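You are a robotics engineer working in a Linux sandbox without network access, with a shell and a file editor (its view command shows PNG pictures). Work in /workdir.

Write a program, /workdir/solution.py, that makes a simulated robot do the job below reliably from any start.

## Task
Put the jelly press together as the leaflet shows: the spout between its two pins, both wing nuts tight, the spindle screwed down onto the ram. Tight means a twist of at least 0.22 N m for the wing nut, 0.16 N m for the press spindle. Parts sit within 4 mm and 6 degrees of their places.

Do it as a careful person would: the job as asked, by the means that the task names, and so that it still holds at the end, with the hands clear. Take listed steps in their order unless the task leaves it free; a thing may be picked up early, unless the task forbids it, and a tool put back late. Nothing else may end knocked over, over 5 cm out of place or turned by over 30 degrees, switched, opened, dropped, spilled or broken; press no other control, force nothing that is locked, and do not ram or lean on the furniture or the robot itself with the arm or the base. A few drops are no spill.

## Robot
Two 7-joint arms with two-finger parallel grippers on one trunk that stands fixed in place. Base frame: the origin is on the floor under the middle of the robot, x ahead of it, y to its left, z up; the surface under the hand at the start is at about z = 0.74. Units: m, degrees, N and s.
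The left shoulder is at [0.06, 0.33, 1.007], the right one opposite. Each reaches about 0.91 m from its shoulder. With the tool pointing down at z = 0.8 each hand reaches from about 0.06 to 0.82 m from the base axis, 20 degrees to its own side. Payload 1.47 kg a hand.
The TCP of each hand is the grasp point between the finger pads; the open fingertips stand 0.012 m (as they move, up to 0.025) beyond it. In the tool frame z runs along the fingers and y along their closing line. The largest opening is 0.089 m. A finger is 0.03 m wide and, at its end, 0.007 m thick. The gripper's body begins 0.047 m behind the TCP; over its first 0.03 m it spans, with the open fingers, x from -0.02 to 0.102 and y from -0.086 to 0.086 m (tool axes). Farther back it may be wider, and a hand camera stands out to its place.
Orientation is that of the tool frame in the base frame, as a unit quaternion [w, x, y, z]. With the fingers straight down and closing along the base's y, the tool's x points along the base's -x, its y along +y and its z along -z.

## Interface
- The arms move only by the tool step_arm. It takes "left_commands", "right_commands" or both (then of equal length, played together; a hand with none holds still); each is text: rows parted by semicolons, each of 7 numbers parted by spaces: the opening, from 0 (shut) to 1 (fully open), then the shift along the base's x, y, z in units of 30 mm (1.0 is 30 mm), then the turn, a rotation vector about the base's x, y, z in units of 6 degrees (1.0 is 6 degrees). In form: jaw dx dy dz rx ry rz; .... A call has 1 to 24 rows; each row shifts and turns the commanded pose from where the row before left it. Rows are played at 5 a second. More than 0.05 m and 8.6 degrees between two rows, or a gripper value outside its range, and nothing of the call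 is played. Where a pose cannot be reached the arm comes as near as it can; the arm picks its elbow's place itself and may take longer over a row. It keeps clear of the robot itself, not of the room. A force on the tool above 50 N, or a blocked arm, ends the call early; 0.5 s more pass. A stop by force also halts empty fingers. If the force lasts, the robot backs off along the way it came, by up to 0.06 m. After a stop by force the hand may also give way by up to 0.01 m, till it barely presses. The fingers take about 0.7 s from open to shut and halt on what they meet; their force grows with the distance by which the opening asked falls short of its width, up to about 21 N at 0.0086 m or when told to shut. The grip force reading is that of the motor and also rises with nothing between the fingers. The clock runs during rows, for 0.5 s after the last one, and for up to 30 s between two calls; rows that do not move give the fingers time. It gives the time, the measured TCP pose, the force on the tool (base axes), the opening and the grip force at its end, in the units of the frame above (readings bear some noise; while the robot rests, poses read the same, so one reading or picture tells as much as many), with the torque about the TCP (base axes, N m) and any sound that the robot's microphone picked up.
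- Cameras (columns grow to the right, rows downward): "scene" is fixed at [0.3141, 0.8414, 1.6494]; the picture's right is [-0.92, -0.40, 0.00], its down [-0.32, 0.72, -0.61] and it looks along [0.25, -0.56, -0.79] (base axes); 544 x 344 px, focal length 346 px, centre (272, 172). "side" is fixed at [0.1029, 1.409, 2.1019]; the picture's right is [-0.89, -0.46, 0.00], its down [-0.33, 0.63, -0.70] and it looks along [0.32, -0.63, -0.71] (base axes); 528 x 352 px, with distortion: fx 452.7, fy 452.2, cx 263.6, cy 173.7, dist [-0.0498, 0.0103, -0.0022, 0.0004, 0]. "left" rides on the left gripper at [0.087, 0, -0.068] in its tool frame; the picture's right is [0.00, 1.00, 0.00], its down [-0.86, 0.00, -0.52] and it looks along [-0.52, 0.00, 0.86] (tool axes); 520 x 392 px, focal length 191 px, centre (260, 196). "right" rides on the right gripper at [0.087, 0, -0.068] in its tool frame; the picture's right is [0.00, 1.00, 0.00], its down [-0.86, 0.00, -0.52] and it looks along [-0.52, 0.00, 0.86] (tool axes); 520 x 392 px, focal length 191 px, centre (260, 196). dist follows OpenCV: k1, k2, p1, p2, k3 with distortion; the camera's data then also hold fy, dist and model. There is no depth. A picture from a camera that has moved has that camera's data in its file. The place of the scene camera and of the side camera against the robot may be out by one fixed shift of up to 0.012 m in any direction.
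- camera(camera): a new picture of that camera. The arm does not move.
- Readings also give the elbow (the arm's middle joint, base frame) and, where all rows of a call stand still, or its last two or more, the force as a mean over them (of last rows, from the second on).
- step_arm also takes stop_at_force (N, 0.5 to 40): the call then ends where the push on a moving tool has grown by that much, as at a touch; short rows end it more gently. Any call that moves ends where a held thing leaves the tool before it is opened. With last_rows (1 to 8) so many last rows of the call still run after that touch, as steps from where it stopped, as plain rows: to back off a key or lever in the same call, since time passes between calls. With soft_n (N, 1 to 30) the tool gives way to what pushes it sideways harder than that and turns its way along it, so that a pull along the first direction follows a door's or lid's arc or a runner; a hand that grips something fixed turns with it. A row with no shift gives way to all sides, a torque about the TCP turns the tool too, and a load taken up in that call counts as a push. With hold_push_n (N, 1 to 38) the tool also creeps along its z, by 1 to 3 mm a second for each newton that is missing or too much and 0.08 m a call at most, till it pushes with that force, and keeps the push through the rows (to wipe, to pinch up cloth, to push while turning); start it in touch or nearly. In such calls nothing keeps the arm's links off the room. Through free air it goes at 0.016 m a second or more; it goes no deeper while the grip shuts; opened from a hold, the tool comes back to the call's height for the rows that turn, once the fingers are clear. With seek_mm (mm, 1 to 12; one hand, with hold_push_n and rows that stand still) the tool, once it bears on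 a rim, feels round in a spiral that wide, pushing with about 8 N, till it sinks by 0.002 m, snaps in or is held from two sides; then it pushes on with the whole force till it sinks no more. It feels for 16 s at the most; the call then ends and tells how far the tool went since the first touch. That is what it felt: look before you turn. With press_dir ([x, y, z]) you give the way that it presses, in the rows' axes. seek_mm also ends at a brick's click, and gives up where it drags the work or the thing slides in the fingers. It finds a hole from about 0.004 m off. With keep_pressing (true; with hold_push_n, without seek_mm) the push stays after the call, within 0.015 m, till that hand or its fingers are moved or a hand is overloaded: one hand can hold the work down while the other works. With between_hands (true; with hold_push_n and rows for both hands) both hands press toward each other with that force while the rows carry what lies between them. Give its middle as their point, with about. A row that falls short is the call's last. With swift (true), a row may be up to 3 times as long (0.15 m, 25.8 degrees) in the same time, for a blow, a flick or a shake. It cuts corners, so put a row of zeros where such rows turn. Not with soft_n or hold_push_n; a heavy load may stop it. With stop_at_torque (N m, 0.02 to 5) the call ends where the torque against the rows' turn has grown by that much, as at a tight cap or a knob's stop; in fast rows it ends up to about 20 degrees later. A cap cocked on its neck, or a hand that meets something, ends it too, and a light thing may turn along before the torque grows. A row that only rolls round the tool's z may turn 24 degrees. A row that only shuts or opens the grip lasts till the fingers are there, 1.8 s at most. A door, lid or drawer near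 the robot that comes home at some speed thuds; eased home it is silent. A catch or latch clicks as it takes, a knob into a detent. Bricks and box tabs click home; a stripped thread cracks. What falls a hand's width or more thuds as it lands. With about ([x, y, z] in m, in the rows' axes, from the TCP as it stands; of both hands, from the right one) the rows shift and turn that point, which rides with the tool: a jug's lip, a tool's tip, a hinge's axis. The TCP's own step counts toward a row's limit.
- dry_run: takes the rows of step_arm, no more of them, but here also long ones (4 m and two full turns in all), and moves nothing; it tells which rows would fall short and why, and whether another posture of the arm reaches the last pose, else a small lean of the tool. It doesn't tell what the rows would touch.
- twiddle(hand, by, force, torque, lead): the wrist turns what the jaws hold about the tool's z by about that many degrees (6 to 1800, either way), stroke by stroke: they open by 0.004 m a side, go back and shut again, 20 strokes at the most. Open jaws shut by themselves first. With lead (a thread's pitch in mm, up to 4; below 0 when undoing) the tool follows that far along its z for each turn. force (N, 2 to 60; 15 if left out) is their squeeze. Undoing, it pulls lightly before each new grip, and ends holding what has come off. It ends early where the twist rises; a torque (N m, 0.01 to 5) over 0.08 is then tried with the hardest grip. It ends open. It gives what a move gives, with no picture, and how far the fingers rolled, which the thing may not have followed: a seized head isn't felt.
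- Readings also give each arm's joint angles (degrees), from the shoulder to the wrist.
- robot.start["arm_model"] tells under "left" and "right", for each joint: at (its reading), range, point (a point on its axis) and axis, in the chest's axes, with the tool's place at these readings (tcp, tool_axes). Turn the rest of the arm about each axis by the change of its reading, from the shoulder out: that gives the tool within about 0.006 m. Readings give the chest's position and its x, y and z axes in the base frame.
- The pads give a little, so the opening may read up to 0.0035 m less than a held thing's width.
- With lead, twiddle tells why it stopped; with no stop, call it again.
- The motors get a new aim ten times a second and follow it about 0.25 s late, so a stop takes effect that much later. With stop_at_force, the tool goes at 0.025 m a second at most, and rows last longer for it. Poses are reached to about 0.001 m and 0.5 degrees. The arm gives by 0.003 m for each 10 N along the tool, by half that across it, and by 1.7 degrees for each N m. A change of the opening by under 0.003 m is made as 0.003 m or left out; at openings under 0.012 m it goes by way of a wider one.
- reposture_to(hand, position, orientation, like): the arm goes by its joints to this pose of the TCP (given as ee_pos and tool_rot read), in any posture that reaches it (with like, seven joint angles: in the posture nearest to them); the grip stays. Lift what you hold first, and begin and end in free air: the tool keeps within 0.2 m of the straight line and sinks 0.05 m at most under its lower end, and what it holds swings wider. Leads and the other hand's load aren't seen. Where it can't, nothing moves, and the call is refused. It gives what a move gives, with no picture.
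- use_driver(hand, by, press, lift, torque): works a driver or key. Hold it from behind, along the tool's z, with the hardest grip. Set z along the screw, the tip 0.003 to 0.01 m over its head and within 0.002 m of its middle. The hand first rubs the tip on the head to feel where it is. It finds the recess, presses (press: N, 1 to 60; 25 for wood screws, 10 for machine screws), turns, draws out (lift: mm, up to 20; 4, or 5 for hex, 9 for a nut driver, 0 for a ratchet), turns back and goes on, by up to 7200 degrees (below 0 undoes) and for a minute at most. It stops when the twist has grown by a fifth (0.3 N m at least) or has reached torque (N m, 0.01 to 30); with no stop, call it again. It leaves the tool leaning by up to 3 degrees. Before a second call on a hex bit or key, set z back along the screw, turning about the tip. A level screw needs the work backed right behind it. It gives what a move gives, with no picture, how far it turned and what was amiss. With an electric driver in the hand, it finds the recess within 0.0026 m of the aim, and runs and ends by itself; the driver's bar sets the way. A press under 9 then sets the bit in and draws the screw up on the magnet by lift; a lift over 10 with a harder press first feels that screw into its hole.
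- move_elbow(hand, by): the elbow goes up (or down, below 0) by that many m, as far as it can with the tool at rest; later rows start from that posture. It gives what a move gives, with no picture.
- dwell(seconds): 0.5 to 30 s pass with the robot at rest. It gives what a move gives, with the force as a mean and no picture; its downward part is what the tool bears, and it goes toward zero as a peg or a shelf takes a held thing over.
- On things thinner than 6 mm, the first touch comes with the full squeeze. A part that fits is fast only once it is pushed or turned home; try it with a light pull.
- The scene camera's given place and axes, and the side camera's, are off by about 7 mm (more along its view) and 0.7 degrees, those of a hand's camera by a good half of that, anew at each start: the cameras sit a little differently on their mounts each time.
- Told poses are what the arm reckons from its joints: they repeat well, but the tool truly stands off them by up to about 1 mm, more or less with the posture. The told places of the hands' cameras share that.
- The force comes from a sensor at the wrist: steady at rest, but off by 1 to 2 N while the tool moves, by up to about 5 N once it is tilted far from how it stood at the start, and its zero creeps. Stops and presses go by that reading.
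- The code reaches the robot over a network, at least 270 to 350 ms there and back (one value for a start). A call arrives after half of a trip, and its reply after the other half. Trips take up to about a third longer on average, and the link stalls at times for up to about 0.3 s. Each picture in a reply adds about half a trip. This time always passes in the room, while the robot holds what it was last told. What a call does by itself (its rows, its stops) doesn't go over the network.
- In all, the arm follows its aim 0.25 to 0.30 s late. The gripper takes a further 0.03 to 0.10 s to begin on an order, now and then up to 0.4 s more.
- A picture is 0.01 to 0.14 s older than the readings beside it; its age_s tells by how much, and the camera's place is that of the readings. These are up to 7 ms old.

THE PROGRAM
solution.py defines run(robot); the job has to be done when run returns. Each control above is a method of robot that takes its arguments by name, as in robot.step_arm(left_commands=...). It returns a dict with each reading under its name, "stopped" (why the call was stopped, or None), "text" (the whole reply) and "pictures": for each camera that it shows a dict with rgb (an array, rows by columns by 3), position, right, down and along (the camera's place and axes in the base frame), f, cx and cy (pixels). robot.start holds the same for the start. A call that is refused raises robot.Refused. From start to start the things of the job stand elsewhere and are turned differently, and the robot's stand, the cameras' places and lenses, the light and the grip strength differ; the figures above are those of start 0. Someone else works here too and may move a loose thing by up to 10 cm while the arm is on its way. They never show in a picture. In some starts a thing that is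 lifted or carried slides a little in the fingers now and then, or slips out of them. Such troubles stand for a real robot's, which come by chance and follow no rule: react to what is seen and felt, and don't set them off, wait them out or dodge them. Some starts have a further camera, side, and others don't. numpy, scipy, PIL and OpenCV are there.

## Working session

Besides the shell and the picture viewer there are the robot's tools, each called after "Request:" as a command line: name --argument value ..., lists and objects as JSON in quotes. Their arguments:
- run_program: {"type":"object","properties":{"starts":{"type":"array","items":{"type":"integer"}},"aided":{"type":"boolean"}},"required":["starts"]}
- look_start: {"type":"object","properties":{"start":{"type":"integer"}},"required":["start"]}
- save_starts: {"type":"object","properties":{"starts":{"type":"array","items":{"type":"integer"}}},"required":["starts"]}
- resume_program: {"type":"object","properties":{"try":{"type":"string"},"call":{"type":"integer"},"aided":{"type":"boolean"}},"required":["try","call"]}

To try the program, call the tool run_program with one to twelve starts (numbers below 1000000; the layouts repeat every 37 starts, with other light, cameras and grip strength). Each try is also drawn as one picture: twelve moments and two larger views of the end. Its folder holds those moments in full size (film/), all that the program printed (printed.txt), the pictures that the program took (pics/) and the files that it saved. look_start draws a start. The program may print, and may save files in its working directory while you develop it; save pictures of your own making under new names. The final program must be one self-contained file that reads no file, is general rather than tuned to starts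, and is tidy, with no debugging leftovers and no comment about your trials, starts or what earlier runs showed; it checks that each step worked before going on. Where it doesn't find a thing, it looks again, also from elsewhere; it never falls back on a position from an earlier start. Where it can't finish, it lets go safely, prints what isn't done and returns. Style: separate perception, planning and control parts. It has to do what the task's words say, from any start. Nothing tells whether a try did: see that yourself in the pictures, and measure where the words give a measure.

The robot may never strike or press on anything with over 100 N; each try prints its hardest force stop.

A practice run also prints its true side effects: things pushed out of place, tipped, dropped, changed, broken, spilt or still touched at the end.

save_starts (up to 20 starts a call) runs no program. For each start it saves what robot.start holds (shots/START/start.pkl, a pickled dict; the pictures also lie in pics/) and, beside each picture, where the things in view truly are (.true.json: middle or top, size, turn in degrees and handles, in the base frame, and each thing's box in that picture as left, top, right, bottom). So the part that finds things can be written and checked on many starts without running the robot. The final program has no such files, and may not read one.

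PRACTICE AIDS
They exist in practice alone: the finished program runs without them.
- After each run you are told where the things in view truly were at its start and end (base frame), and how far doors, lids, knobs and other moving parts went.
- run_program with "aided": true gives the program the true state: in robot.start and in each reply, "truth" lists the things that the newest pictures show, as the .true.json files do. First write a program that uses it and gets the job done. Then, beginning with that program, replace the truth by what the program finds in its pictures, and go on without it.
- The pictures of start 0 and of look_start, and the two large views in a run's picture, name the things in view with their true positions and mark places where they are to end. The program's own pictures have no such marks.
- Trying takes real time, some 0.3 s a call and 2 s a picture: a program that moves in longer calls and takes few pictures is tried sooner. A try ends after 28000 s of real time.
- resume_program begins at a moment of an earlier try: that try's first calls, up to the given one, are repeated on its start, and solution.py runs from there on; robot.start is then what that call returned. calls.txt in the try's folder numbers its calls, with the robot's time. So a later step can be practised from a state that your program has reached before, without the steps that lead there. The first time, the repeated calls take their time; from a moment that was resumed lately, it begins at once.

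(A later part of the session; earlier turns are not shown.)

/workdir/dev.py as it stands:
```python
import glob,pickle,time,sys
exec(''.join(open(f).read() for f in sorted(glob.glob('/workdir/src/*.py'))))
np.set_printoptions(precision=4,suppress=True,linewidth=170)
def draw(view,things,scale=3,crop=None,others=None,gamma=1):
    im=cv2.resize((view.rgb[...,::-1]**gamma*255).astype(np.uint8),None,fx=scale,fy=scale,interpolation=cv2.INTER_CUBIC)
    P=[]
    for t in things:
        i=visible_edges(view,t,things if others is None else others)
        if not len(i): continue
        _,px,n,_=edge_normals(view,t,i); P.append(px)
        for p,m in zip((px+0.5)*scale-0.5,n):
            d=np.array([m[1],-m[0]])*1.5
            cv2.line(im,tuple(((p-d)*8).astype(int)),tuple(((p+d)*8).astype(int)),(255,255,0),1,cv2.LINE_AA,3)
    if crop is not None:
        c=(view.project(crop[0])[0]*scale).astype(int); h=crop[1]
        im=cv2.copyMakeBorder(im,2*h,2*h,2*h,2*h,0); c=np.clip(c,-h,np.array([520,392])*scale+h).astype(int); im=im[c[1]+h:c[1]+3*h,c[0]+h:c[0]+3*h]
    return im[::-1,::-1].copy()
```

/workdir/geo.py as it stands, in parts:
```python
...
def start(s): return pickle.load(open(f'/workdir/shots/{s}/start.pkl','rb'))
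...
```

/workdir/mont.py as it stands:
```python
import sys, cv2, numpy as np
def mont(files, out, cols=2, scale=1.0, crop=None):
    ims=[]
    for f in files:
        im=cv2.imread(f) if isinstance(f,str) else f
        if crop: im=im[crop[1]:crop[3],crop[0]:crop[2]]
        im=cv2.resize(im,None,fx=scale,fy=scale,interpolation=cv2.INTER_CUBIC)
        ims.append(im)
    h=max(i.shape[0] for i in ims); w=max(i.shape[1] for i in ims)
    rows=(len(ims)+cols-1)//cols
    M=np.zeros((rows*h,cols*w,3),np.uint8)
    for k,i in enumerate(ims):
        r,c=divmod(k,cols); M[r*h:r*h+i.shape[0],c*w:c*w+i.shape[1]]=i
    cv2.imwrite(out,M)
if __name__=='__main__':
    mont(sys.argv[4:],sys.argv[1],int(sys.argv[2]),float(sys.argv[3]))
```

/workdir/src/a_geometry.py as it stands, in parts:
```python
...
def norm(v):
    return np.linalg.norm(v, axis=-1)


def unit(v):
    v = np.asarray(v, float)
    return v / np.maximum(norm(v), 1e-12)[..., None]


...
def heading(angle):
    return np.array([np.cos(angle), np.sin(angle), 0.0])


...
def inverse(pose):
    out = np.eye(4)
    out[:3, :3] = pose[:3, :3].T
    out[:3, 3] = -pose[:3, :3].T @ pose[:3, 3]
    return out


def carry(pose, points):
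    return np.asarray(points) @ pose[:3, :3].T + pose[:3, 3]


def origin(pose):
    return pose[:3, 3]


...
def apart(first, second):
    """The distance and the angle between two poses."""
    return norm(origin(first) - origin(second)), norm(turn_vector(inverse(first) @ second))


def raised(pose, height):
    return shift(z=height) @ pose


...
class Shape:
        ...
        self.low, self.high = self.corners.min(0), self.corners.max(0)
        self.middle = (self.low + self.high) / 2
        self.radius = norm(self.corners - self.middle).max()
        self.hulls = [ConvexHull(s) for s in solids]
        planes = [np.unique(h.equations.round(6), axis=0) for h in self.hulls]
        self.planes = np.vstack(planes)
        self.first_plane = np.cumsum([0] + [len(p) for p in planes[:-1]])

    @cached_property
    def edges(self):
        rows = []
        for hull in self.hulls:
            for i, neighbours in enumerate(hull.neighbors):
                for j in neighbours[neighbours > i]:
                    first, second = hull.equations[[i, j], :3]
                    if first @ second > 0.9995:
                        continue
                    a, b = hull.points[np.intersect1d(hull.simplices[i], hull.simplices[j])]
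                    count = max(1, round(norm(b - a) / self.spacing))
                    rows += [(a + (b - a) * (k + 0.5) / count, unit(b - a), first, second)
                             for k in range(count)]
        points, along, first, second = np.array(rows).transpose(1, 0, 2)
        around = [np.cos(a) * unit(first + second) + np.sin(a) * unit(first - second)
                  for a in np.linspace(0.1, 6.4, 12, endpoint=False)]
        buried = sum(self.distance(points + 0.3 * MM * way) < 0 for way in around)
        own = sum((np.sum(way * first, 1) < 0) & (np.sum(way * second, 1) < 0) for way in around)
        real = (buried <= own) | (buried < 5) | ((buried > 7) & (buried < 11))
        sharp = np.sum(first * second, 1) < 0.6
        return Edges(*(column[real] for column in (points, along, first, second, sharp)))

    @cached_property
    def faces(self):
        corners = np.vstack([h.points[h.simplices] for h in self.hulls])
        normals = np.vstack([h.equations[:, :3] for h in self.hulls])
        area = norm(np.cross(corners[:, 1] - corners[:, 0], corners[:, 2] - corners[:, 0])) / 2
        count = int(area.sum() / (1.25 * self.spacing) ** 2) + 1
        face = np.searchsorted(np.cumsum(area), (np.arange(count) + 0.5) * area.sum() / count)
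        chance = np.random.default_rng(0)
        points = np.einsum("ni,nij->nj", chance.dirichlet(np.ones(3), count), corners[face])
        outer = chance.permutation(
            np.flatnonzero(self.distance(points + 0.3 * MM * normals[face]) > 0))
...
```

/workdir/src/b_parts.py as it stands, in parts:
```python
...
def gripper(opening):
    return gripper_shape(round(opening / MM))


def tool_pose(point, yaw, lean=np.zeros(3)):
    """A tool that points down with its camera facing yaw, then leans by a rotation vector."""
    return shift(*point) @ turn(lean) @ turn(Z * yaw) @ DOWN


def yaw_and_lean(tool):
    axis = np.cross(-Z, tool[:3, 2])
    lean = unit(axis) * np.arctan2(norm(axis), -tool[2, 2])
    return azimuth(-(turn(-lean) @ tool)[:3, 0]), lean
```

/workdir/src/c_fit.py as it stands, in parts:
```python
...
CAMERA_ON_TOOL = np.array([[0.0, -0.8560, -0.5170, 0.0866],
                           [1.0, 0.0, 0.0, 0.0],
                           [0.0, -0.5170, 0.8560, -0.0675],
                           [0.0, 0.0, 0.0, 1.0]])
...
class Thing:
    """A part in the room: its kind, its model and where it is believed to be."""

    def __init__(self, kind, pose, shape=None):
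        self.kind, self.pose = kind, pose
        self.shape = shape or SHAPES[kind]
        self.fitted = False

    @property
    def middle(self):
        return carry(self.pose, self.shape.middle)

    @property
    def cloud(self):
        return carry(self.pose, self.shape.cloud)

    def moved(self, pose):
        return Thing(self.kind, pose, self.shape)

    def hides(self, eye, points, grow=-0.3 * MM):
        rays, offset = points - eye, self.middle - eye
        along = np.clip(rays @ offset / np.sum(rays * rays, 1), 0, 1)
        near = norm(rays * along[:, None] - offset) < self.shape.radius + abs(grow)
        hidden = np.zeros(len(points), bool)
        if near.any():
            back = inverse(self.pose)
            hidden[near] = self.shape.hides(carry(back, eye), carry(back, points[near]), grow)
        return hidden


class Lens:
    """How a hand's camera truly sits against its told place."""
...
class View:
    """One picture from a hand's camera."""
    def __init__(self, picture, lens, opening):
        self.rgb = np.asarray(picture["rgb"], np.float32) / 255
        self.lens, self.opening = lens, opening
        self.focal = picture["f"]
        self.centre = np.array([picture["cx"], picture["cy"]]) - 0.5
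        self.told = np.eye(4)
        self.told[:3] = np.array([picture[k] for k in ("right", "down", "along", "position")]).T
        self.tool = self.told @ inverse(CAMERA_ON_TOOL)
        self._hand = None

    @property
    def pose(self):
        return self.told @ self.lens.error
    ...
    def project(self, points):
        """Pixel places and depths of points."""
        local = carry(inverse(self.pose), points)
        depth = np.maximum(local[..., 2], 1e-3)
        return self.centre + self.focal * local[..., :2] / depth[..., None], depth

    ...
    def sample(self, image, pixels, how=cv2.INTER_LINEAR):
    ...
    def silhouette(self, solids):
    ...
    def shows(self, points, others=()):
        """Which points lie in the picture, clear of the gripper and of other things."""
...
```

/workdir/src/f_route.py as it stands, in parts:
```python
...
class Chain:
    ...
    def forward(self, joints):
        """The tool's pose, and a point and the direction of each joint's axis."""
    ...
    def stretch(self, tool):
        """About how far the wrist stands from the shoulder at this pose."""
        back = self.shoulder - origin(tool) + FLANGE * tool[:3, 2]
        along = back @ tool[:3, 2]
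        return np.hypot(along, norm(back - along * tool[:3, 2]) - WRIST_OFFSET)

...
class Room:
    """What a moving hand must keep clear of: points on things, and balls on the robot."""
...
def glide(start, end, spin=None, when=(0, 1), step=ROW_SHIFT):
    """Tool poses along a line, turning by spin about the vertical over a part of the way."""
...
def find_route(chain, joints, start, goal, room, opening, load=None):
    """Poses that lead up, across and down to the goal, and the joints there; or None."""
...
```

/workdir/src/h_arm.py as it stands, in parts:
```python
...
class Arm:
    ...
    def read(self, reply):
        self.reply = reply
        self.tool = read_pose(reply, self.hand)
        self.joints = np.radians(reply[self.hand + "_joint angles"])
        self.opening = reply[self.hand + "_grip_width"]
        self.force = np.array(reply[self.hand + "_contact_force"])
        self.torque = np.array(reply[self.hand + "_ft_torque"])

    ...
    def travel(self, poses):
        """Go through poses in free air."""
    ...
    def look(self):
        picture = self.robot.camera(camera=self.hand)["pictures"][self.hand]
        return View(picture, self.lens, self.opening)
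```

```bash
cd /workdir; python - <<'E'
s=open('src/c_fit.py').read()
s=s.replace('''        self.tool = self.told @ inverse(CAMERA_ON_TOOL)
        self._hand = None

    @property
    def pose(self):''','''
    @property
    def tool(self):
        return self.told @ inverse(CAMERA_ON_TOOL)

    @property
    def pose(self):''')
s=s.replace('''    @property
    def hand(self):
        """The pixels that the camera's own gripper covers."""
        if self._hand is None:
            solids = [carry(self.tool, s) for s in gripper(self.opening).solids[:9]]
            self._hand = cv2.dilate(self.silhouette(solids), np.ones((7, 7), np.uint8))
        return self._hand
''','''    @cached_property
    def hand(self):
        """The pixels that the camera's own gripper covers."""
        solids = [carry(self.tool, s) for s in gripper(self.opening).solids[:9]]
        return cv2.dilate(self.silhouette(solids), np.ones((9, 9), np.uint8))

    @cached_property
    def tones(self):
        """Each pixel's brightness, redness and yellowness, as logarithms, against the table's."""
        red, green, blue = np.log(cv2.GaussianBlur(self.rgb, (3, 3), 0.6) + 0.03).transpose(2, 0, 1)
        tones = np.dstack([(red + green + blue) / 3, red - green, green - blue])
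        some = tones[::3, ::3][self.hand[::3, ::3] == 0]
        table = np.array([-0.5, 0.09, 0.41])
        for spread in ((0.6, 0.13, 0.17), (0.5, 0.07, 0.1), (0.5, 0.05, 0.08)):
            alike = some[norm((some - table) / spread) < 1]
            if len(alike) > 100:
                table = np.median(alike, 0)
        return (tones - table).astype(np.float32)

    def imagined(self, tool):
        """The same camera at another pose of the tool, to tell what it would show."""
        other = copy.copy(self)
        other.hand, other.told = self.hand, tool @ CAMERA_ON_TOOL
        return other
''')
open('src/c_fit.py','w').write(s)
E
cat > src/d_map.py <<'E'


def grid(low, high, cell, z=TABLE):
    """Points of a level grid; the first index runs along x and the second along y."""
    xs, ys = (np.arange(a, b, cell) for a, b in zip(low[:2], high[:2]))
    return np.stack(np.broadcast_arrays(xs[:, None], ys, z), -1)


def table_outline(views):
    """The convex outline of the largest level patch that has the table's colour."""
    cells = grid((-0.3, -1.3), (1.3, 1.3), 0.01)
    votes, seen = np.zeros((2, *cells.shape[:2]))
    for view in views:
        shown = view.shows(cells) & (norm(cells - view.eye) < 0.9)
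        tones = view.sample(view.tones, view.project(cells)[0])
        votes += shown & (norm(tones / (0.5, 0.07, 0.12)) < 1)
        seen += shown
    patch = ndimage.binary_opening(votes > 0.45 * seen, np.ones((3, 3)))
    labels, count = ndimage.label(ndimage.binary_dilation(patch, iterations=3))
    if not count:
        return None
    largest = patch & (labels == np.bincount(labels[patch]).argmax())
    return cv2.convexHull(cells[largest][:, :2].astype(np.float32))[:, 0]


def depth_inside(outline, points):
    """How far points lie inside a convex outline; negative outside it."""
    sides = ConvexHull(outline).equations
    return -(np.asarray(points)[..., :2] @ sides[:, :2].T + sides[:, 2]).max(-1)
E
cat > src/g_views.py <<'E'


SURVEY_HEIGHT = TABLE + 0.32


def coverage(view, cells):
    """How well a view shows each cell from each of four sides."""
    sight = view.eye - cells
    sides = np.array([X, Y, -X, -Y])
    facing = np.maximum(unit(sight * (1, 1, 0)) @ sides.T, 0) ** 2
    sharpness = np.minimum(0.42 / norm(sight), 1.1) ** 3
    return facing * (sharpness * view.shows(cells))[:, None]


def next_views(chains, views, cells, outline, count, least_gain):
    """The hands and tool poses whose pictures would add the most to what is seen of the cells."""
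    options = []
    for hand, chain in chains.items():
        for radius, bearing, facing in itertools.product(
                (0.32, 0.42, 0.52, 0.62), np.arange(-120, 121, 15) * DEG,
                np.arange(45, 316, 45) * DEG):
            point = chain.shoulder * (1, 1, 0) + radius * heading(bearing) + SURVEY_HEIGHT * Z
            own_side = point[1] * np.sign(chain.shoulder[1]) > -0.1
            if own_side and -0.06 < depth_inside(outline, point):
                tool = tool_pose(point, bearing + facing)
                options.append((hand, tool, coverage(views[0].imagined(tool), cells)))
    covered, chosen = sum(coverage(view, cells) for view in views), []
    while options and len(chosen) < count:
        gains = [np.mean(np.exp(-2 * covered) * (1 - np.exp(-2 * more))) for *_, more in options]
        if max(gains) < least_gain:
            break
        hand, tool, more = options.pop(int(np.argmax(gains)))
        covered = covered + more
        chosen.append((hand, tool))
    return chosen
E
cat > t2.py <<'E'
from dev import *
from geo import start
from mont import mont
ims=[]
class R: pass
for s in (0,14,5,12,24,31):
    S=start(s); r=R(); r.start=S
    A={h:Arm(r,h) for h in HANDS}
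    V=[View(S['pictures'][h],Lens(),0.0888) for h in HANDS]
    t=time.time()
    o=table_outline(V); cells=grid(o.min(0),o.max(0),0.04); cells=cells[depth_inside(o,cells)>0]
    ch={h:a.chain for h,a in A.items()}
    cells=cells[np.min([norm(cells-c.shoulder) for c in ch.values()],0)<0.97]
    N=next_views(ch,V,cells,o,14,0.015)
    print(s,len(N),time.time()-t,[(h[0],*origin(p)[:2].round(2).tolist(),round(yaw_and_lean(p)[0]/DEG)) for h,p in N])
    im=np.zeros((500,600,3),np.uint8); px=lambda p:(int(350-p[1]*300),int(420-p[0]*300))
    cv2.polylines(im,[np.array([px(p) for p in o])],True,(0,255,255))
    for h,p in N:
        e=origin(p@CAMERA_ON_TOOL); cv2.arrowedLine(im,px(e),px(origin(p)),(0,255,0) if h=='left' else (0,0,255),1,tipLength=0.3)
    ims.append(im)
    for h,a in A.items():
        T,P,W=a.chain.forward(a.joints); print(apart(T,a.tool),a.chain.stretch(a.tool),norm(P[4]-P[0]))
mont(ims,'v/a.png',3)
E
python t2.py
```

```text
0 12 0.13017630577087402 [('l', 0.68, 0.33, -135), ('r', 0.66, -0.17, 150), ('l', 0.6, 0.64, -105), ('r', 0.68, -0.33, 90), ('l', 0.56, 0.46, -30), ('l', 0.66, 0.17, 165), ('l', 0.6, 0.02, 15), ('l', 0.66, 0.49, -120), ('r', 0.66, -0.49, 120), ('l', 0.37, 0.41, -30), ('l', 0.5, 0.77, -90), ('r', 0.47, -0.22, 60)]
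(np.float64(0.00029942099615809037), np.float64(0.0014562044710351926)) 0.43689005944255294 0.437296657505626
(np.float64(0.00047395551198796014), np.float64(0.002523308637597475)) 0.45101483170967704 0.45441014272091157
14 10 0.09039807319641113 [('l', 0.66, 0.49, -165), ('l', 0.66, 0.17, 120), ('l', 0.5, 0.77, -90), ('l', 0.27, 0.69, -30), ('l', 0.68, 0.33, 135), ('l', 0.6, 0.64, -105), ('l', 0.37, 0.41, 60), ('l', 0.6, 0.02, 105), ('l', 0.37, 0.87, -75), ('l', 0.66, 0.49, -120)]
(np.float64(0.000357242974135179), np.float64(0.0015746839837013343)) 0.4359669123713509 0.43604523884609786
(np.float64(0.0001970805673845315), np.float64(0.0013551491872228216)) 0.5547365615968176 0.5548743291172803
5 11 0.12307620048522949 [('l', 0.66, 0.49, -165), ('r', 0.66, -0.17, 150), ('l', 0.6, 0.64, -60), ('l', 0.66, 0.17, -150), ('l', 0.42, 0.54, -15), ('r', 0.58, -0.33, 90), ('l', 0.66, 0.17, 120), ('l', 0.5, 0.77, -90), ('r', 0.68, -0.33, 135), ('l', 0.36, 0.03, 0), ('l', 0.68, 0.33, -135)]
(np.float64(0.00013765018850418048), np.float64(0.0013808162909002895)) 0.4426218509445822 0.44507368367837447
(np.float64(0.00044588826976677215), np.float64(0.0010213616828807948)) 0.44688736130832507 0.44673968781897017
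12 12 0.12314796447753906 [('l', 0.68, 0.33, -135), ('r', 0.68, -0.33, 90), ('l', 0.66, 0.49, -30), ('r', 0.66, -0.17, 150), ('l', 0.6, 0.64, -105), ('l', 0.66, 0.17, 165), ('r', 0.56, -0.46, 120), ('l', 0.38, 0.33, -45), ('r', 0.47, -0.22, 60), ('l', 0.66, 0.49, -120), ('l', 0.6, 0.02, 15), ('r', 0.66, -0.49, 120)]
(np.float64(0.0002300679025290324), np.float64(0.0011276729066682018)) 0.4271506150344816 0.4272137636045365
(np.float64(0.0003485917204672776), np.float64(0.001451406972048112)) 0.4231166720534702 0.4249888818009093
24 11 0.10879969596862793 [('l', 0.68, 0.33, 180), ('r', 0.66, -0.17, 150), ('l', 0.6, 0.64, -60), ('l', 0.66, 0.49, -120), ('r', 0.68, -0.33, 90), ('l', 0.66, 0.17, -150), ('l', 0.47, 0.44, -30), ('l', 0.6, 0.02, 15), ('r', 0.68, -0.33, 135), ('l', 0.6, 0.64, -105), ('r', 0.48, -0.33, 45)]
(np.float64(0.0006219298121040748), np.float64(0.0019348940733450307)) 0.4138679233347767 0.41693242910494377
(np.float64(0.0003902384413608128), np.float64(0.002066009343365593)) 0.4494468460893648 0.45078696398375173
31 11 0.10472440719604492 [('l', 0.66, 0.49, -165), ('r', 0.66, -0.17, 150), ('l', 0.6, 0.64, -15), ('l', 0.66, 0.17, 165), ('l', 0.5, 0.77, -90), ('r', 0.68, -0.33, 135), ('l', 0.66, 0.17, 30), ('l', 0.68, 0.33, -135), ('l', 0.42, 0.54, -15), ('r', 0.66, -0.17, 60), ('l', 0.6, 0.64, -105)]
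(np.float64(0.0005007808340292902), np.float64(0.0014010830572919381)) 0.43771671487384595 0.43810453009764067
(np.float64(0.0003064036143890554), np.float64(0.0016438484820339718)) 0.42658403974443476 0.42844859712637395
```

View /workdir/v/a.png

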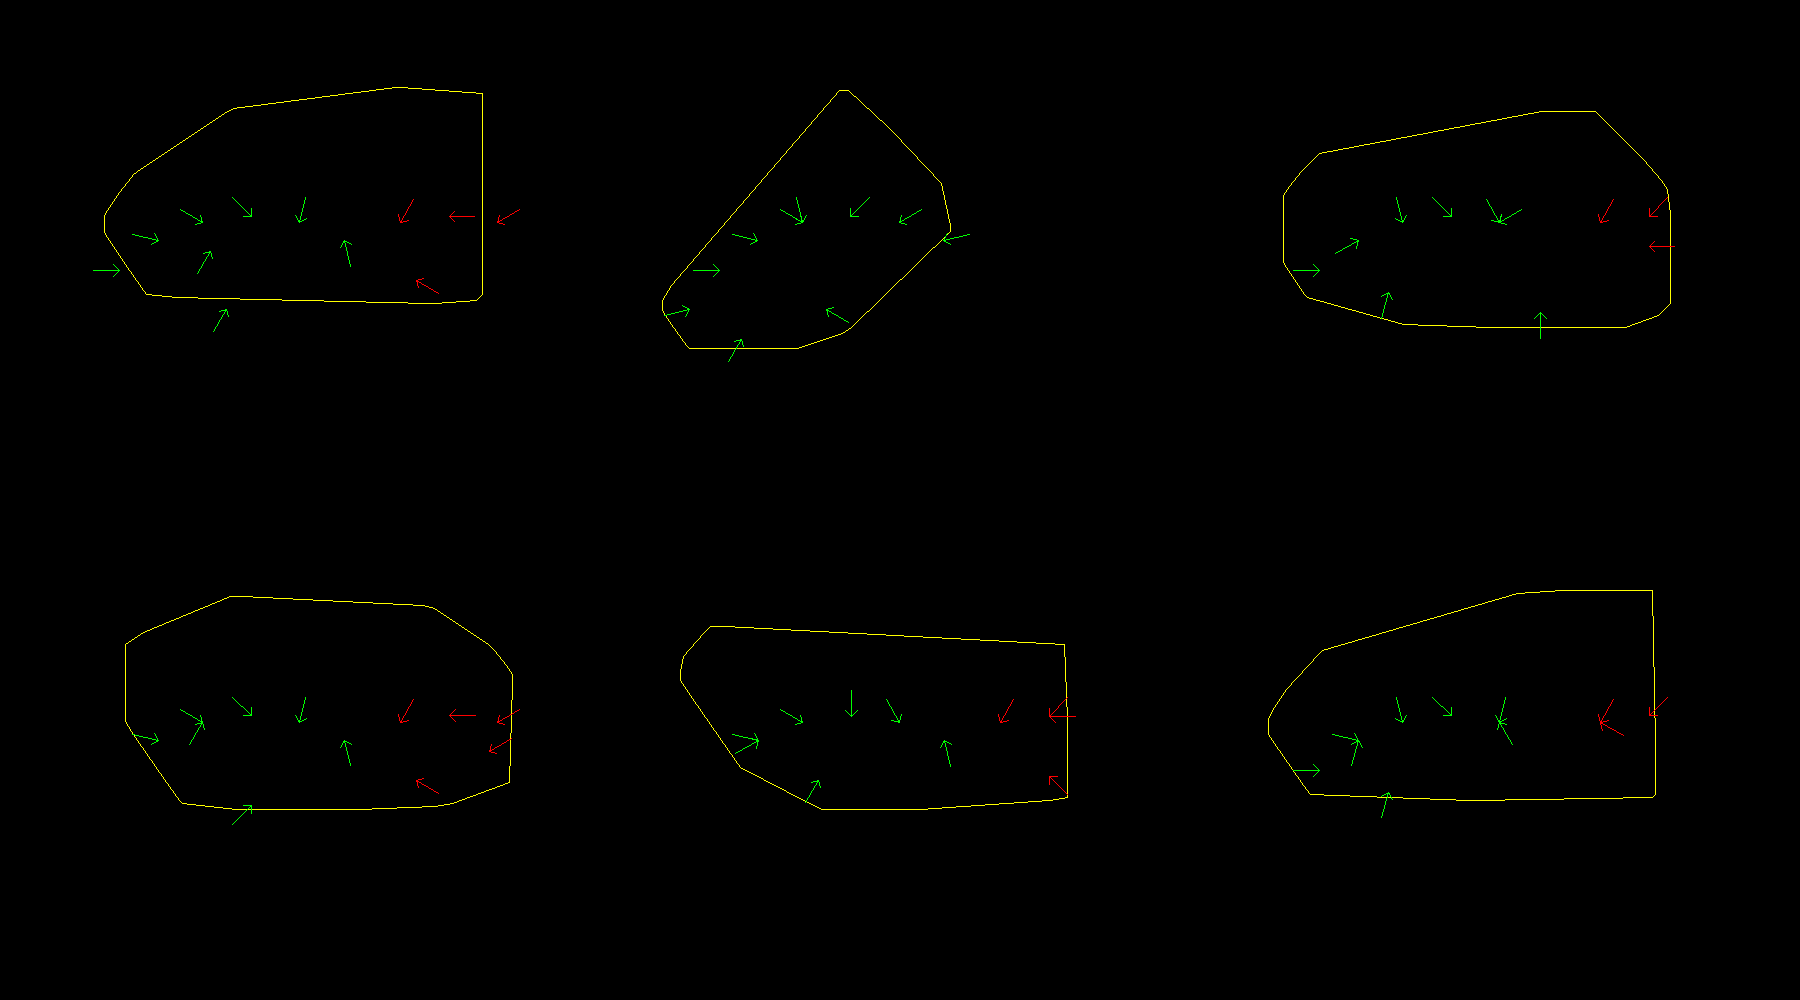

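```bash
cd /workdir; cat > src/j_job.py <<'E'


class Job:
    def __init__(self, robot):
        self.arms = {hand: Arm(robot, hand) for hand in HANDS}
        self.chains = {hand: arm.chain for hand, arm in self.arms.items()}
        self.views = [View(robot.start["pictures"][hand], arm.lens, arm.opening)
                      for hand, arm in self.arms.items()]
        self.parked = set()

    def room(self, arm):
        other, = (a for a in self.arms.values() if a is not arm)
        balls = [arm.chain.balls(arm.joints)[:7], other.chain.balls(other.joints),
                 carry(other.tool, [(0, 0, -0.02), (0, 0, -0.1), (0, 0, -0.18), (0.07, 0, -0.08)])]
        return Room([], np.vstack([balls[0], balls[1], balls[2]]))

    def go(self, arm, goal):
        found = find_route(arm.chain, arm.joints, arm.tool, goal, self.room(arm), arm.opening)
        if found is None:
            print("no route", arm.hand, origin(arm.tool), origin(goal), yaw_and_lean(goal)[0] / DEG)
            return False
        arm.travel(found[0])
        print(arm.hand, (np.degrees(arm.joints - found[1])).round(), np.degrees(arm.joints).round()) if np.abs(arm.joints - found[1]).max() > 8 * DEG else 0
        return True

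    def park(self, arm):
        if arm.hand not in self.parked:
            side = np.sign(arm.chain.shoulder[1])
            self.go(arm, tool_pose((0.3, side * 0.55, SURVEY_HEIGHT + 0.02), side * 130 * DEG))
            self.parked.add(arm.hand)

    def use(self, hand):
        for other in HANDS:
            if other != hand:
                self.park(self.arms[other])
        self.parked.discard(hand)
        return self.arms[hand]

    def survey(self):
        for arm in self.arms.values():
            arm.travel(glide(arm.tool, raised(arm.tool, max(SURVEY_HEIGHT - arm.tool[2, 3], 0.001))))
        for count in (6, 9):
            outline = table_outline(self.views)
            cells = grid(outline.min(0), outline.max(0), 0.04)
            cells = cells[depth_inside(outline, cells) > 0]
            cells = cells[np.min([norm(cells - c.shoulder) for c in self.chains.values()], 0) < 0.97]
            todo = next_views(self.chains, self.views, cells, outline, count, 0.012)
            while todo:
                i = int(np.argmin([(hand in self.parked) * 9 + np.dot(apart(self.arms[hand].tool, tool), (1, 0.2)) for hand, tool in todo]))
                hand, tool = todo.pop(i)
                arm = self.use(hand)
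                if self.go(arm, tool):
                    self.views.append(arm.look())


def run(robot):
    import pickle
    shots = [dict(robot.start["pictures"][h], cam=h) for h in HANDS]
    camera = robot.camera
    def spy(**k):
        r = camera(**k); shots.append(dict(r["pictures"][k["camera"]], cam=k["camera"])); return r
    class Spy:
        def __getattr__(self, n): return spy if n == "camera" else getattr(robot, n)
    Job(Spy()).survey()
    pickle.dump(shots, open("shots.pkl", "wb"))
E
cat src/*.py > solution.py
```

```text
(no output)
```

Request:
run_program --starts '[111,125]'

```text
start 111: the program ran to its end; ended at 79 s after 33 calls; force stops 0; side effects: none; picture: runs/009_start111/film.png
truly, at the start (base frame, m): jelly press stand middle [0.703, 0.205, 0.835], turned -10.0 degrees; juice pan middle [0.55, 0.505, 0.75], turned 171.0 degrees; socket ring middle [0.797, 0.439, 0.749], turned 174.0 degrees; oak stave middle [0.504, 0.053, 0.787], turned 27.0 degrees; oak stave middle [0.442, 0.063, 0.787], turned 38.0 degrees; oak stave middle [0.793, -0.153, 0.787], turned -117.0 degrees; oak stave middle [0.441, -0.061, 0.787], turned -76.0 degrees; oak stave middle [0.454, 0.175, 0.787], turned -98.0 degrees; oak stave middle [0.5, -0.167, 0.787], turned 179.0 degrees; oak stave middle [0.555, -0.16, 0.787], turned -168.0 degrees; oak stave middle [0.629, -0.044, 0.787], turned 80.0 degrees; oak stave middle [0.681, -0.136, 0.787], turned 104.0 degrees; basket hoop middle [0.741, -0.021, 0.748], turned -97.0 degrees; wooden ram middle [0.852, 0.636, 0.788], turned -161.0 degrees; press yoke middle [0.504, 0.225, 0.751], turned -94.0 degrees; thick washer middle [0.608, -0.244, 0.758], turned -80.0 degrees
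truly, at the end (base frame, m): jelly press stand middle [0.703, 0.205, 0.835], turned -10.0 degrees; juice pan middle [0.55, 0.505, 0.75], turned 171.0 degrees; socket ring middle [0.797, 0.439, 0.749], turned 174.0 degrees; oak stave middle [0.504, 0.053, 0.787], turned 27.0 degrees; oak stave middle [0.442, 0.063, 0.787], turned 38.0 degrees; oak stave middle [0.793, -0.153, 0.787], turned -117.0 degrees; oak stave middle [0.441, -0.061, 0.787], turned -76.0 degrees; oak stave middle [0.454, 0.175, 0.787], turned -98.0 degrees; oak stave middle [0.5, -0.167, 0.787], turned 179.0 degrees; oak stave middle [0.555, -0.16, 0.787], turned -168.0 degrees; oak stave middle [0.629, -0.044, 0.787], turned 80.0 degrees; oak stave middle [0.681, -0.136, 0.787], turned 104.0 degrees; basket hoop middle [0.741, -0.021, 0.748], turned -97.0 degrees; wooden ram middle [0.852, 0.636, 0.788], turned -161.0 degrees; press yoke middle [0.504, 0.225, 0.751], turned -94.0 degrees; thick washer middle [0.608, -0.244, 0.758], turned -80.0 degrees

start 125: the program ran to its end; ended at 64 s after 33 calls; force stops 0; side effects: none; picture: runs/009_start125/film.png
truly, at the start (base frame, m): jelly press stand middle [0.462, 0.587, 0.835], turned 45.0 degrees; juice pan middle [0.106, 0.764, 0.75], turned -51.0 degrees; socket ring middle [0.373, 0.791, 0.749], turned 135.0 degrees; oak stave middle [0.712, 0.127, 0.787], turned 164.0 degrees; oak stave middle [0.548, 0.438, 0.787], turned -43.0 degrees; oak stave middle [0.385, 0.365, 0.787], turned -48.0 degrees; oak stave middle [0.407, 0.398, 0.787], turned 164.0 degrees; oak stave middle [0.838, 0.331, 0.787], turned -98.0 degrees; oak stave middle [0.671, 0.084, 0.787], turned 98.0 degrees; oak stave middle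 [0.519, 0.178, 0.787], turned 157.0 degrees; oak stave middle [0.628, 0.357, 0.787], turned 14.0 degrees; oak stave middle [0.831, 0.469, 0.787], turned -14.0 degrees; basket hoop middle [0.669, 0.494, 0.748], turned -152.0 degrees; wooden ram middle [0.298, 1.013, 0.788], turned -13.0 degrees; press yoke middle [0.254, 0.481, 0.751], turned 145.0 degrees; thick washer middle [0.672, 0.248, 0.758], turned -45.0 degrees
truly, at the end (base frame, m): jelly press stand middle [0.462, 0.587, 0.835], turned 45.0 degrees; juice pan middle [0.106, 0.764, 0.75], turned -51.0 degrees; socket ring middle [0.373, 0.791, 0.749], turned 135.0 degrees; oak stave middle [0.712, 0.127, 0.787], turned 164.0 degrees; oak stave middle [0.548, 0.438, 0.787], turned -43.0 degrees; oak stave middle [0.385, 0.365, 0.787], turned -48.0 degrees; oak stave middle [0.407, 0.398, 0.787], turned 164.0 degrees; oak stave middle [0.838, 0.331, 0.787], turned -98.0 degrees; oak stave middle [0.671, 0.084, 0.787], turned 98.0 degrees; oak stave middle [0.519, 0.178, 0.787], turned 157.0 degrees; oak stave middle [0.628, 0.357, 0.787], turned 14.0 degrees; oak stave middle [0.831, 0.469, 0.787], turned -14.0 degrees; basket hoop middle [0.669, 0.494, 0.748], turned -152.0 degrees; wooden ram middle [0.298, 1.013, 0.788], turned -13.0 degrees; press yoke middle [0.254, 0.481, 0.751], turned 145.0 degrees; thick washer middle [0.672, 0.248, 0.758], turned -45.0 degrees
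```

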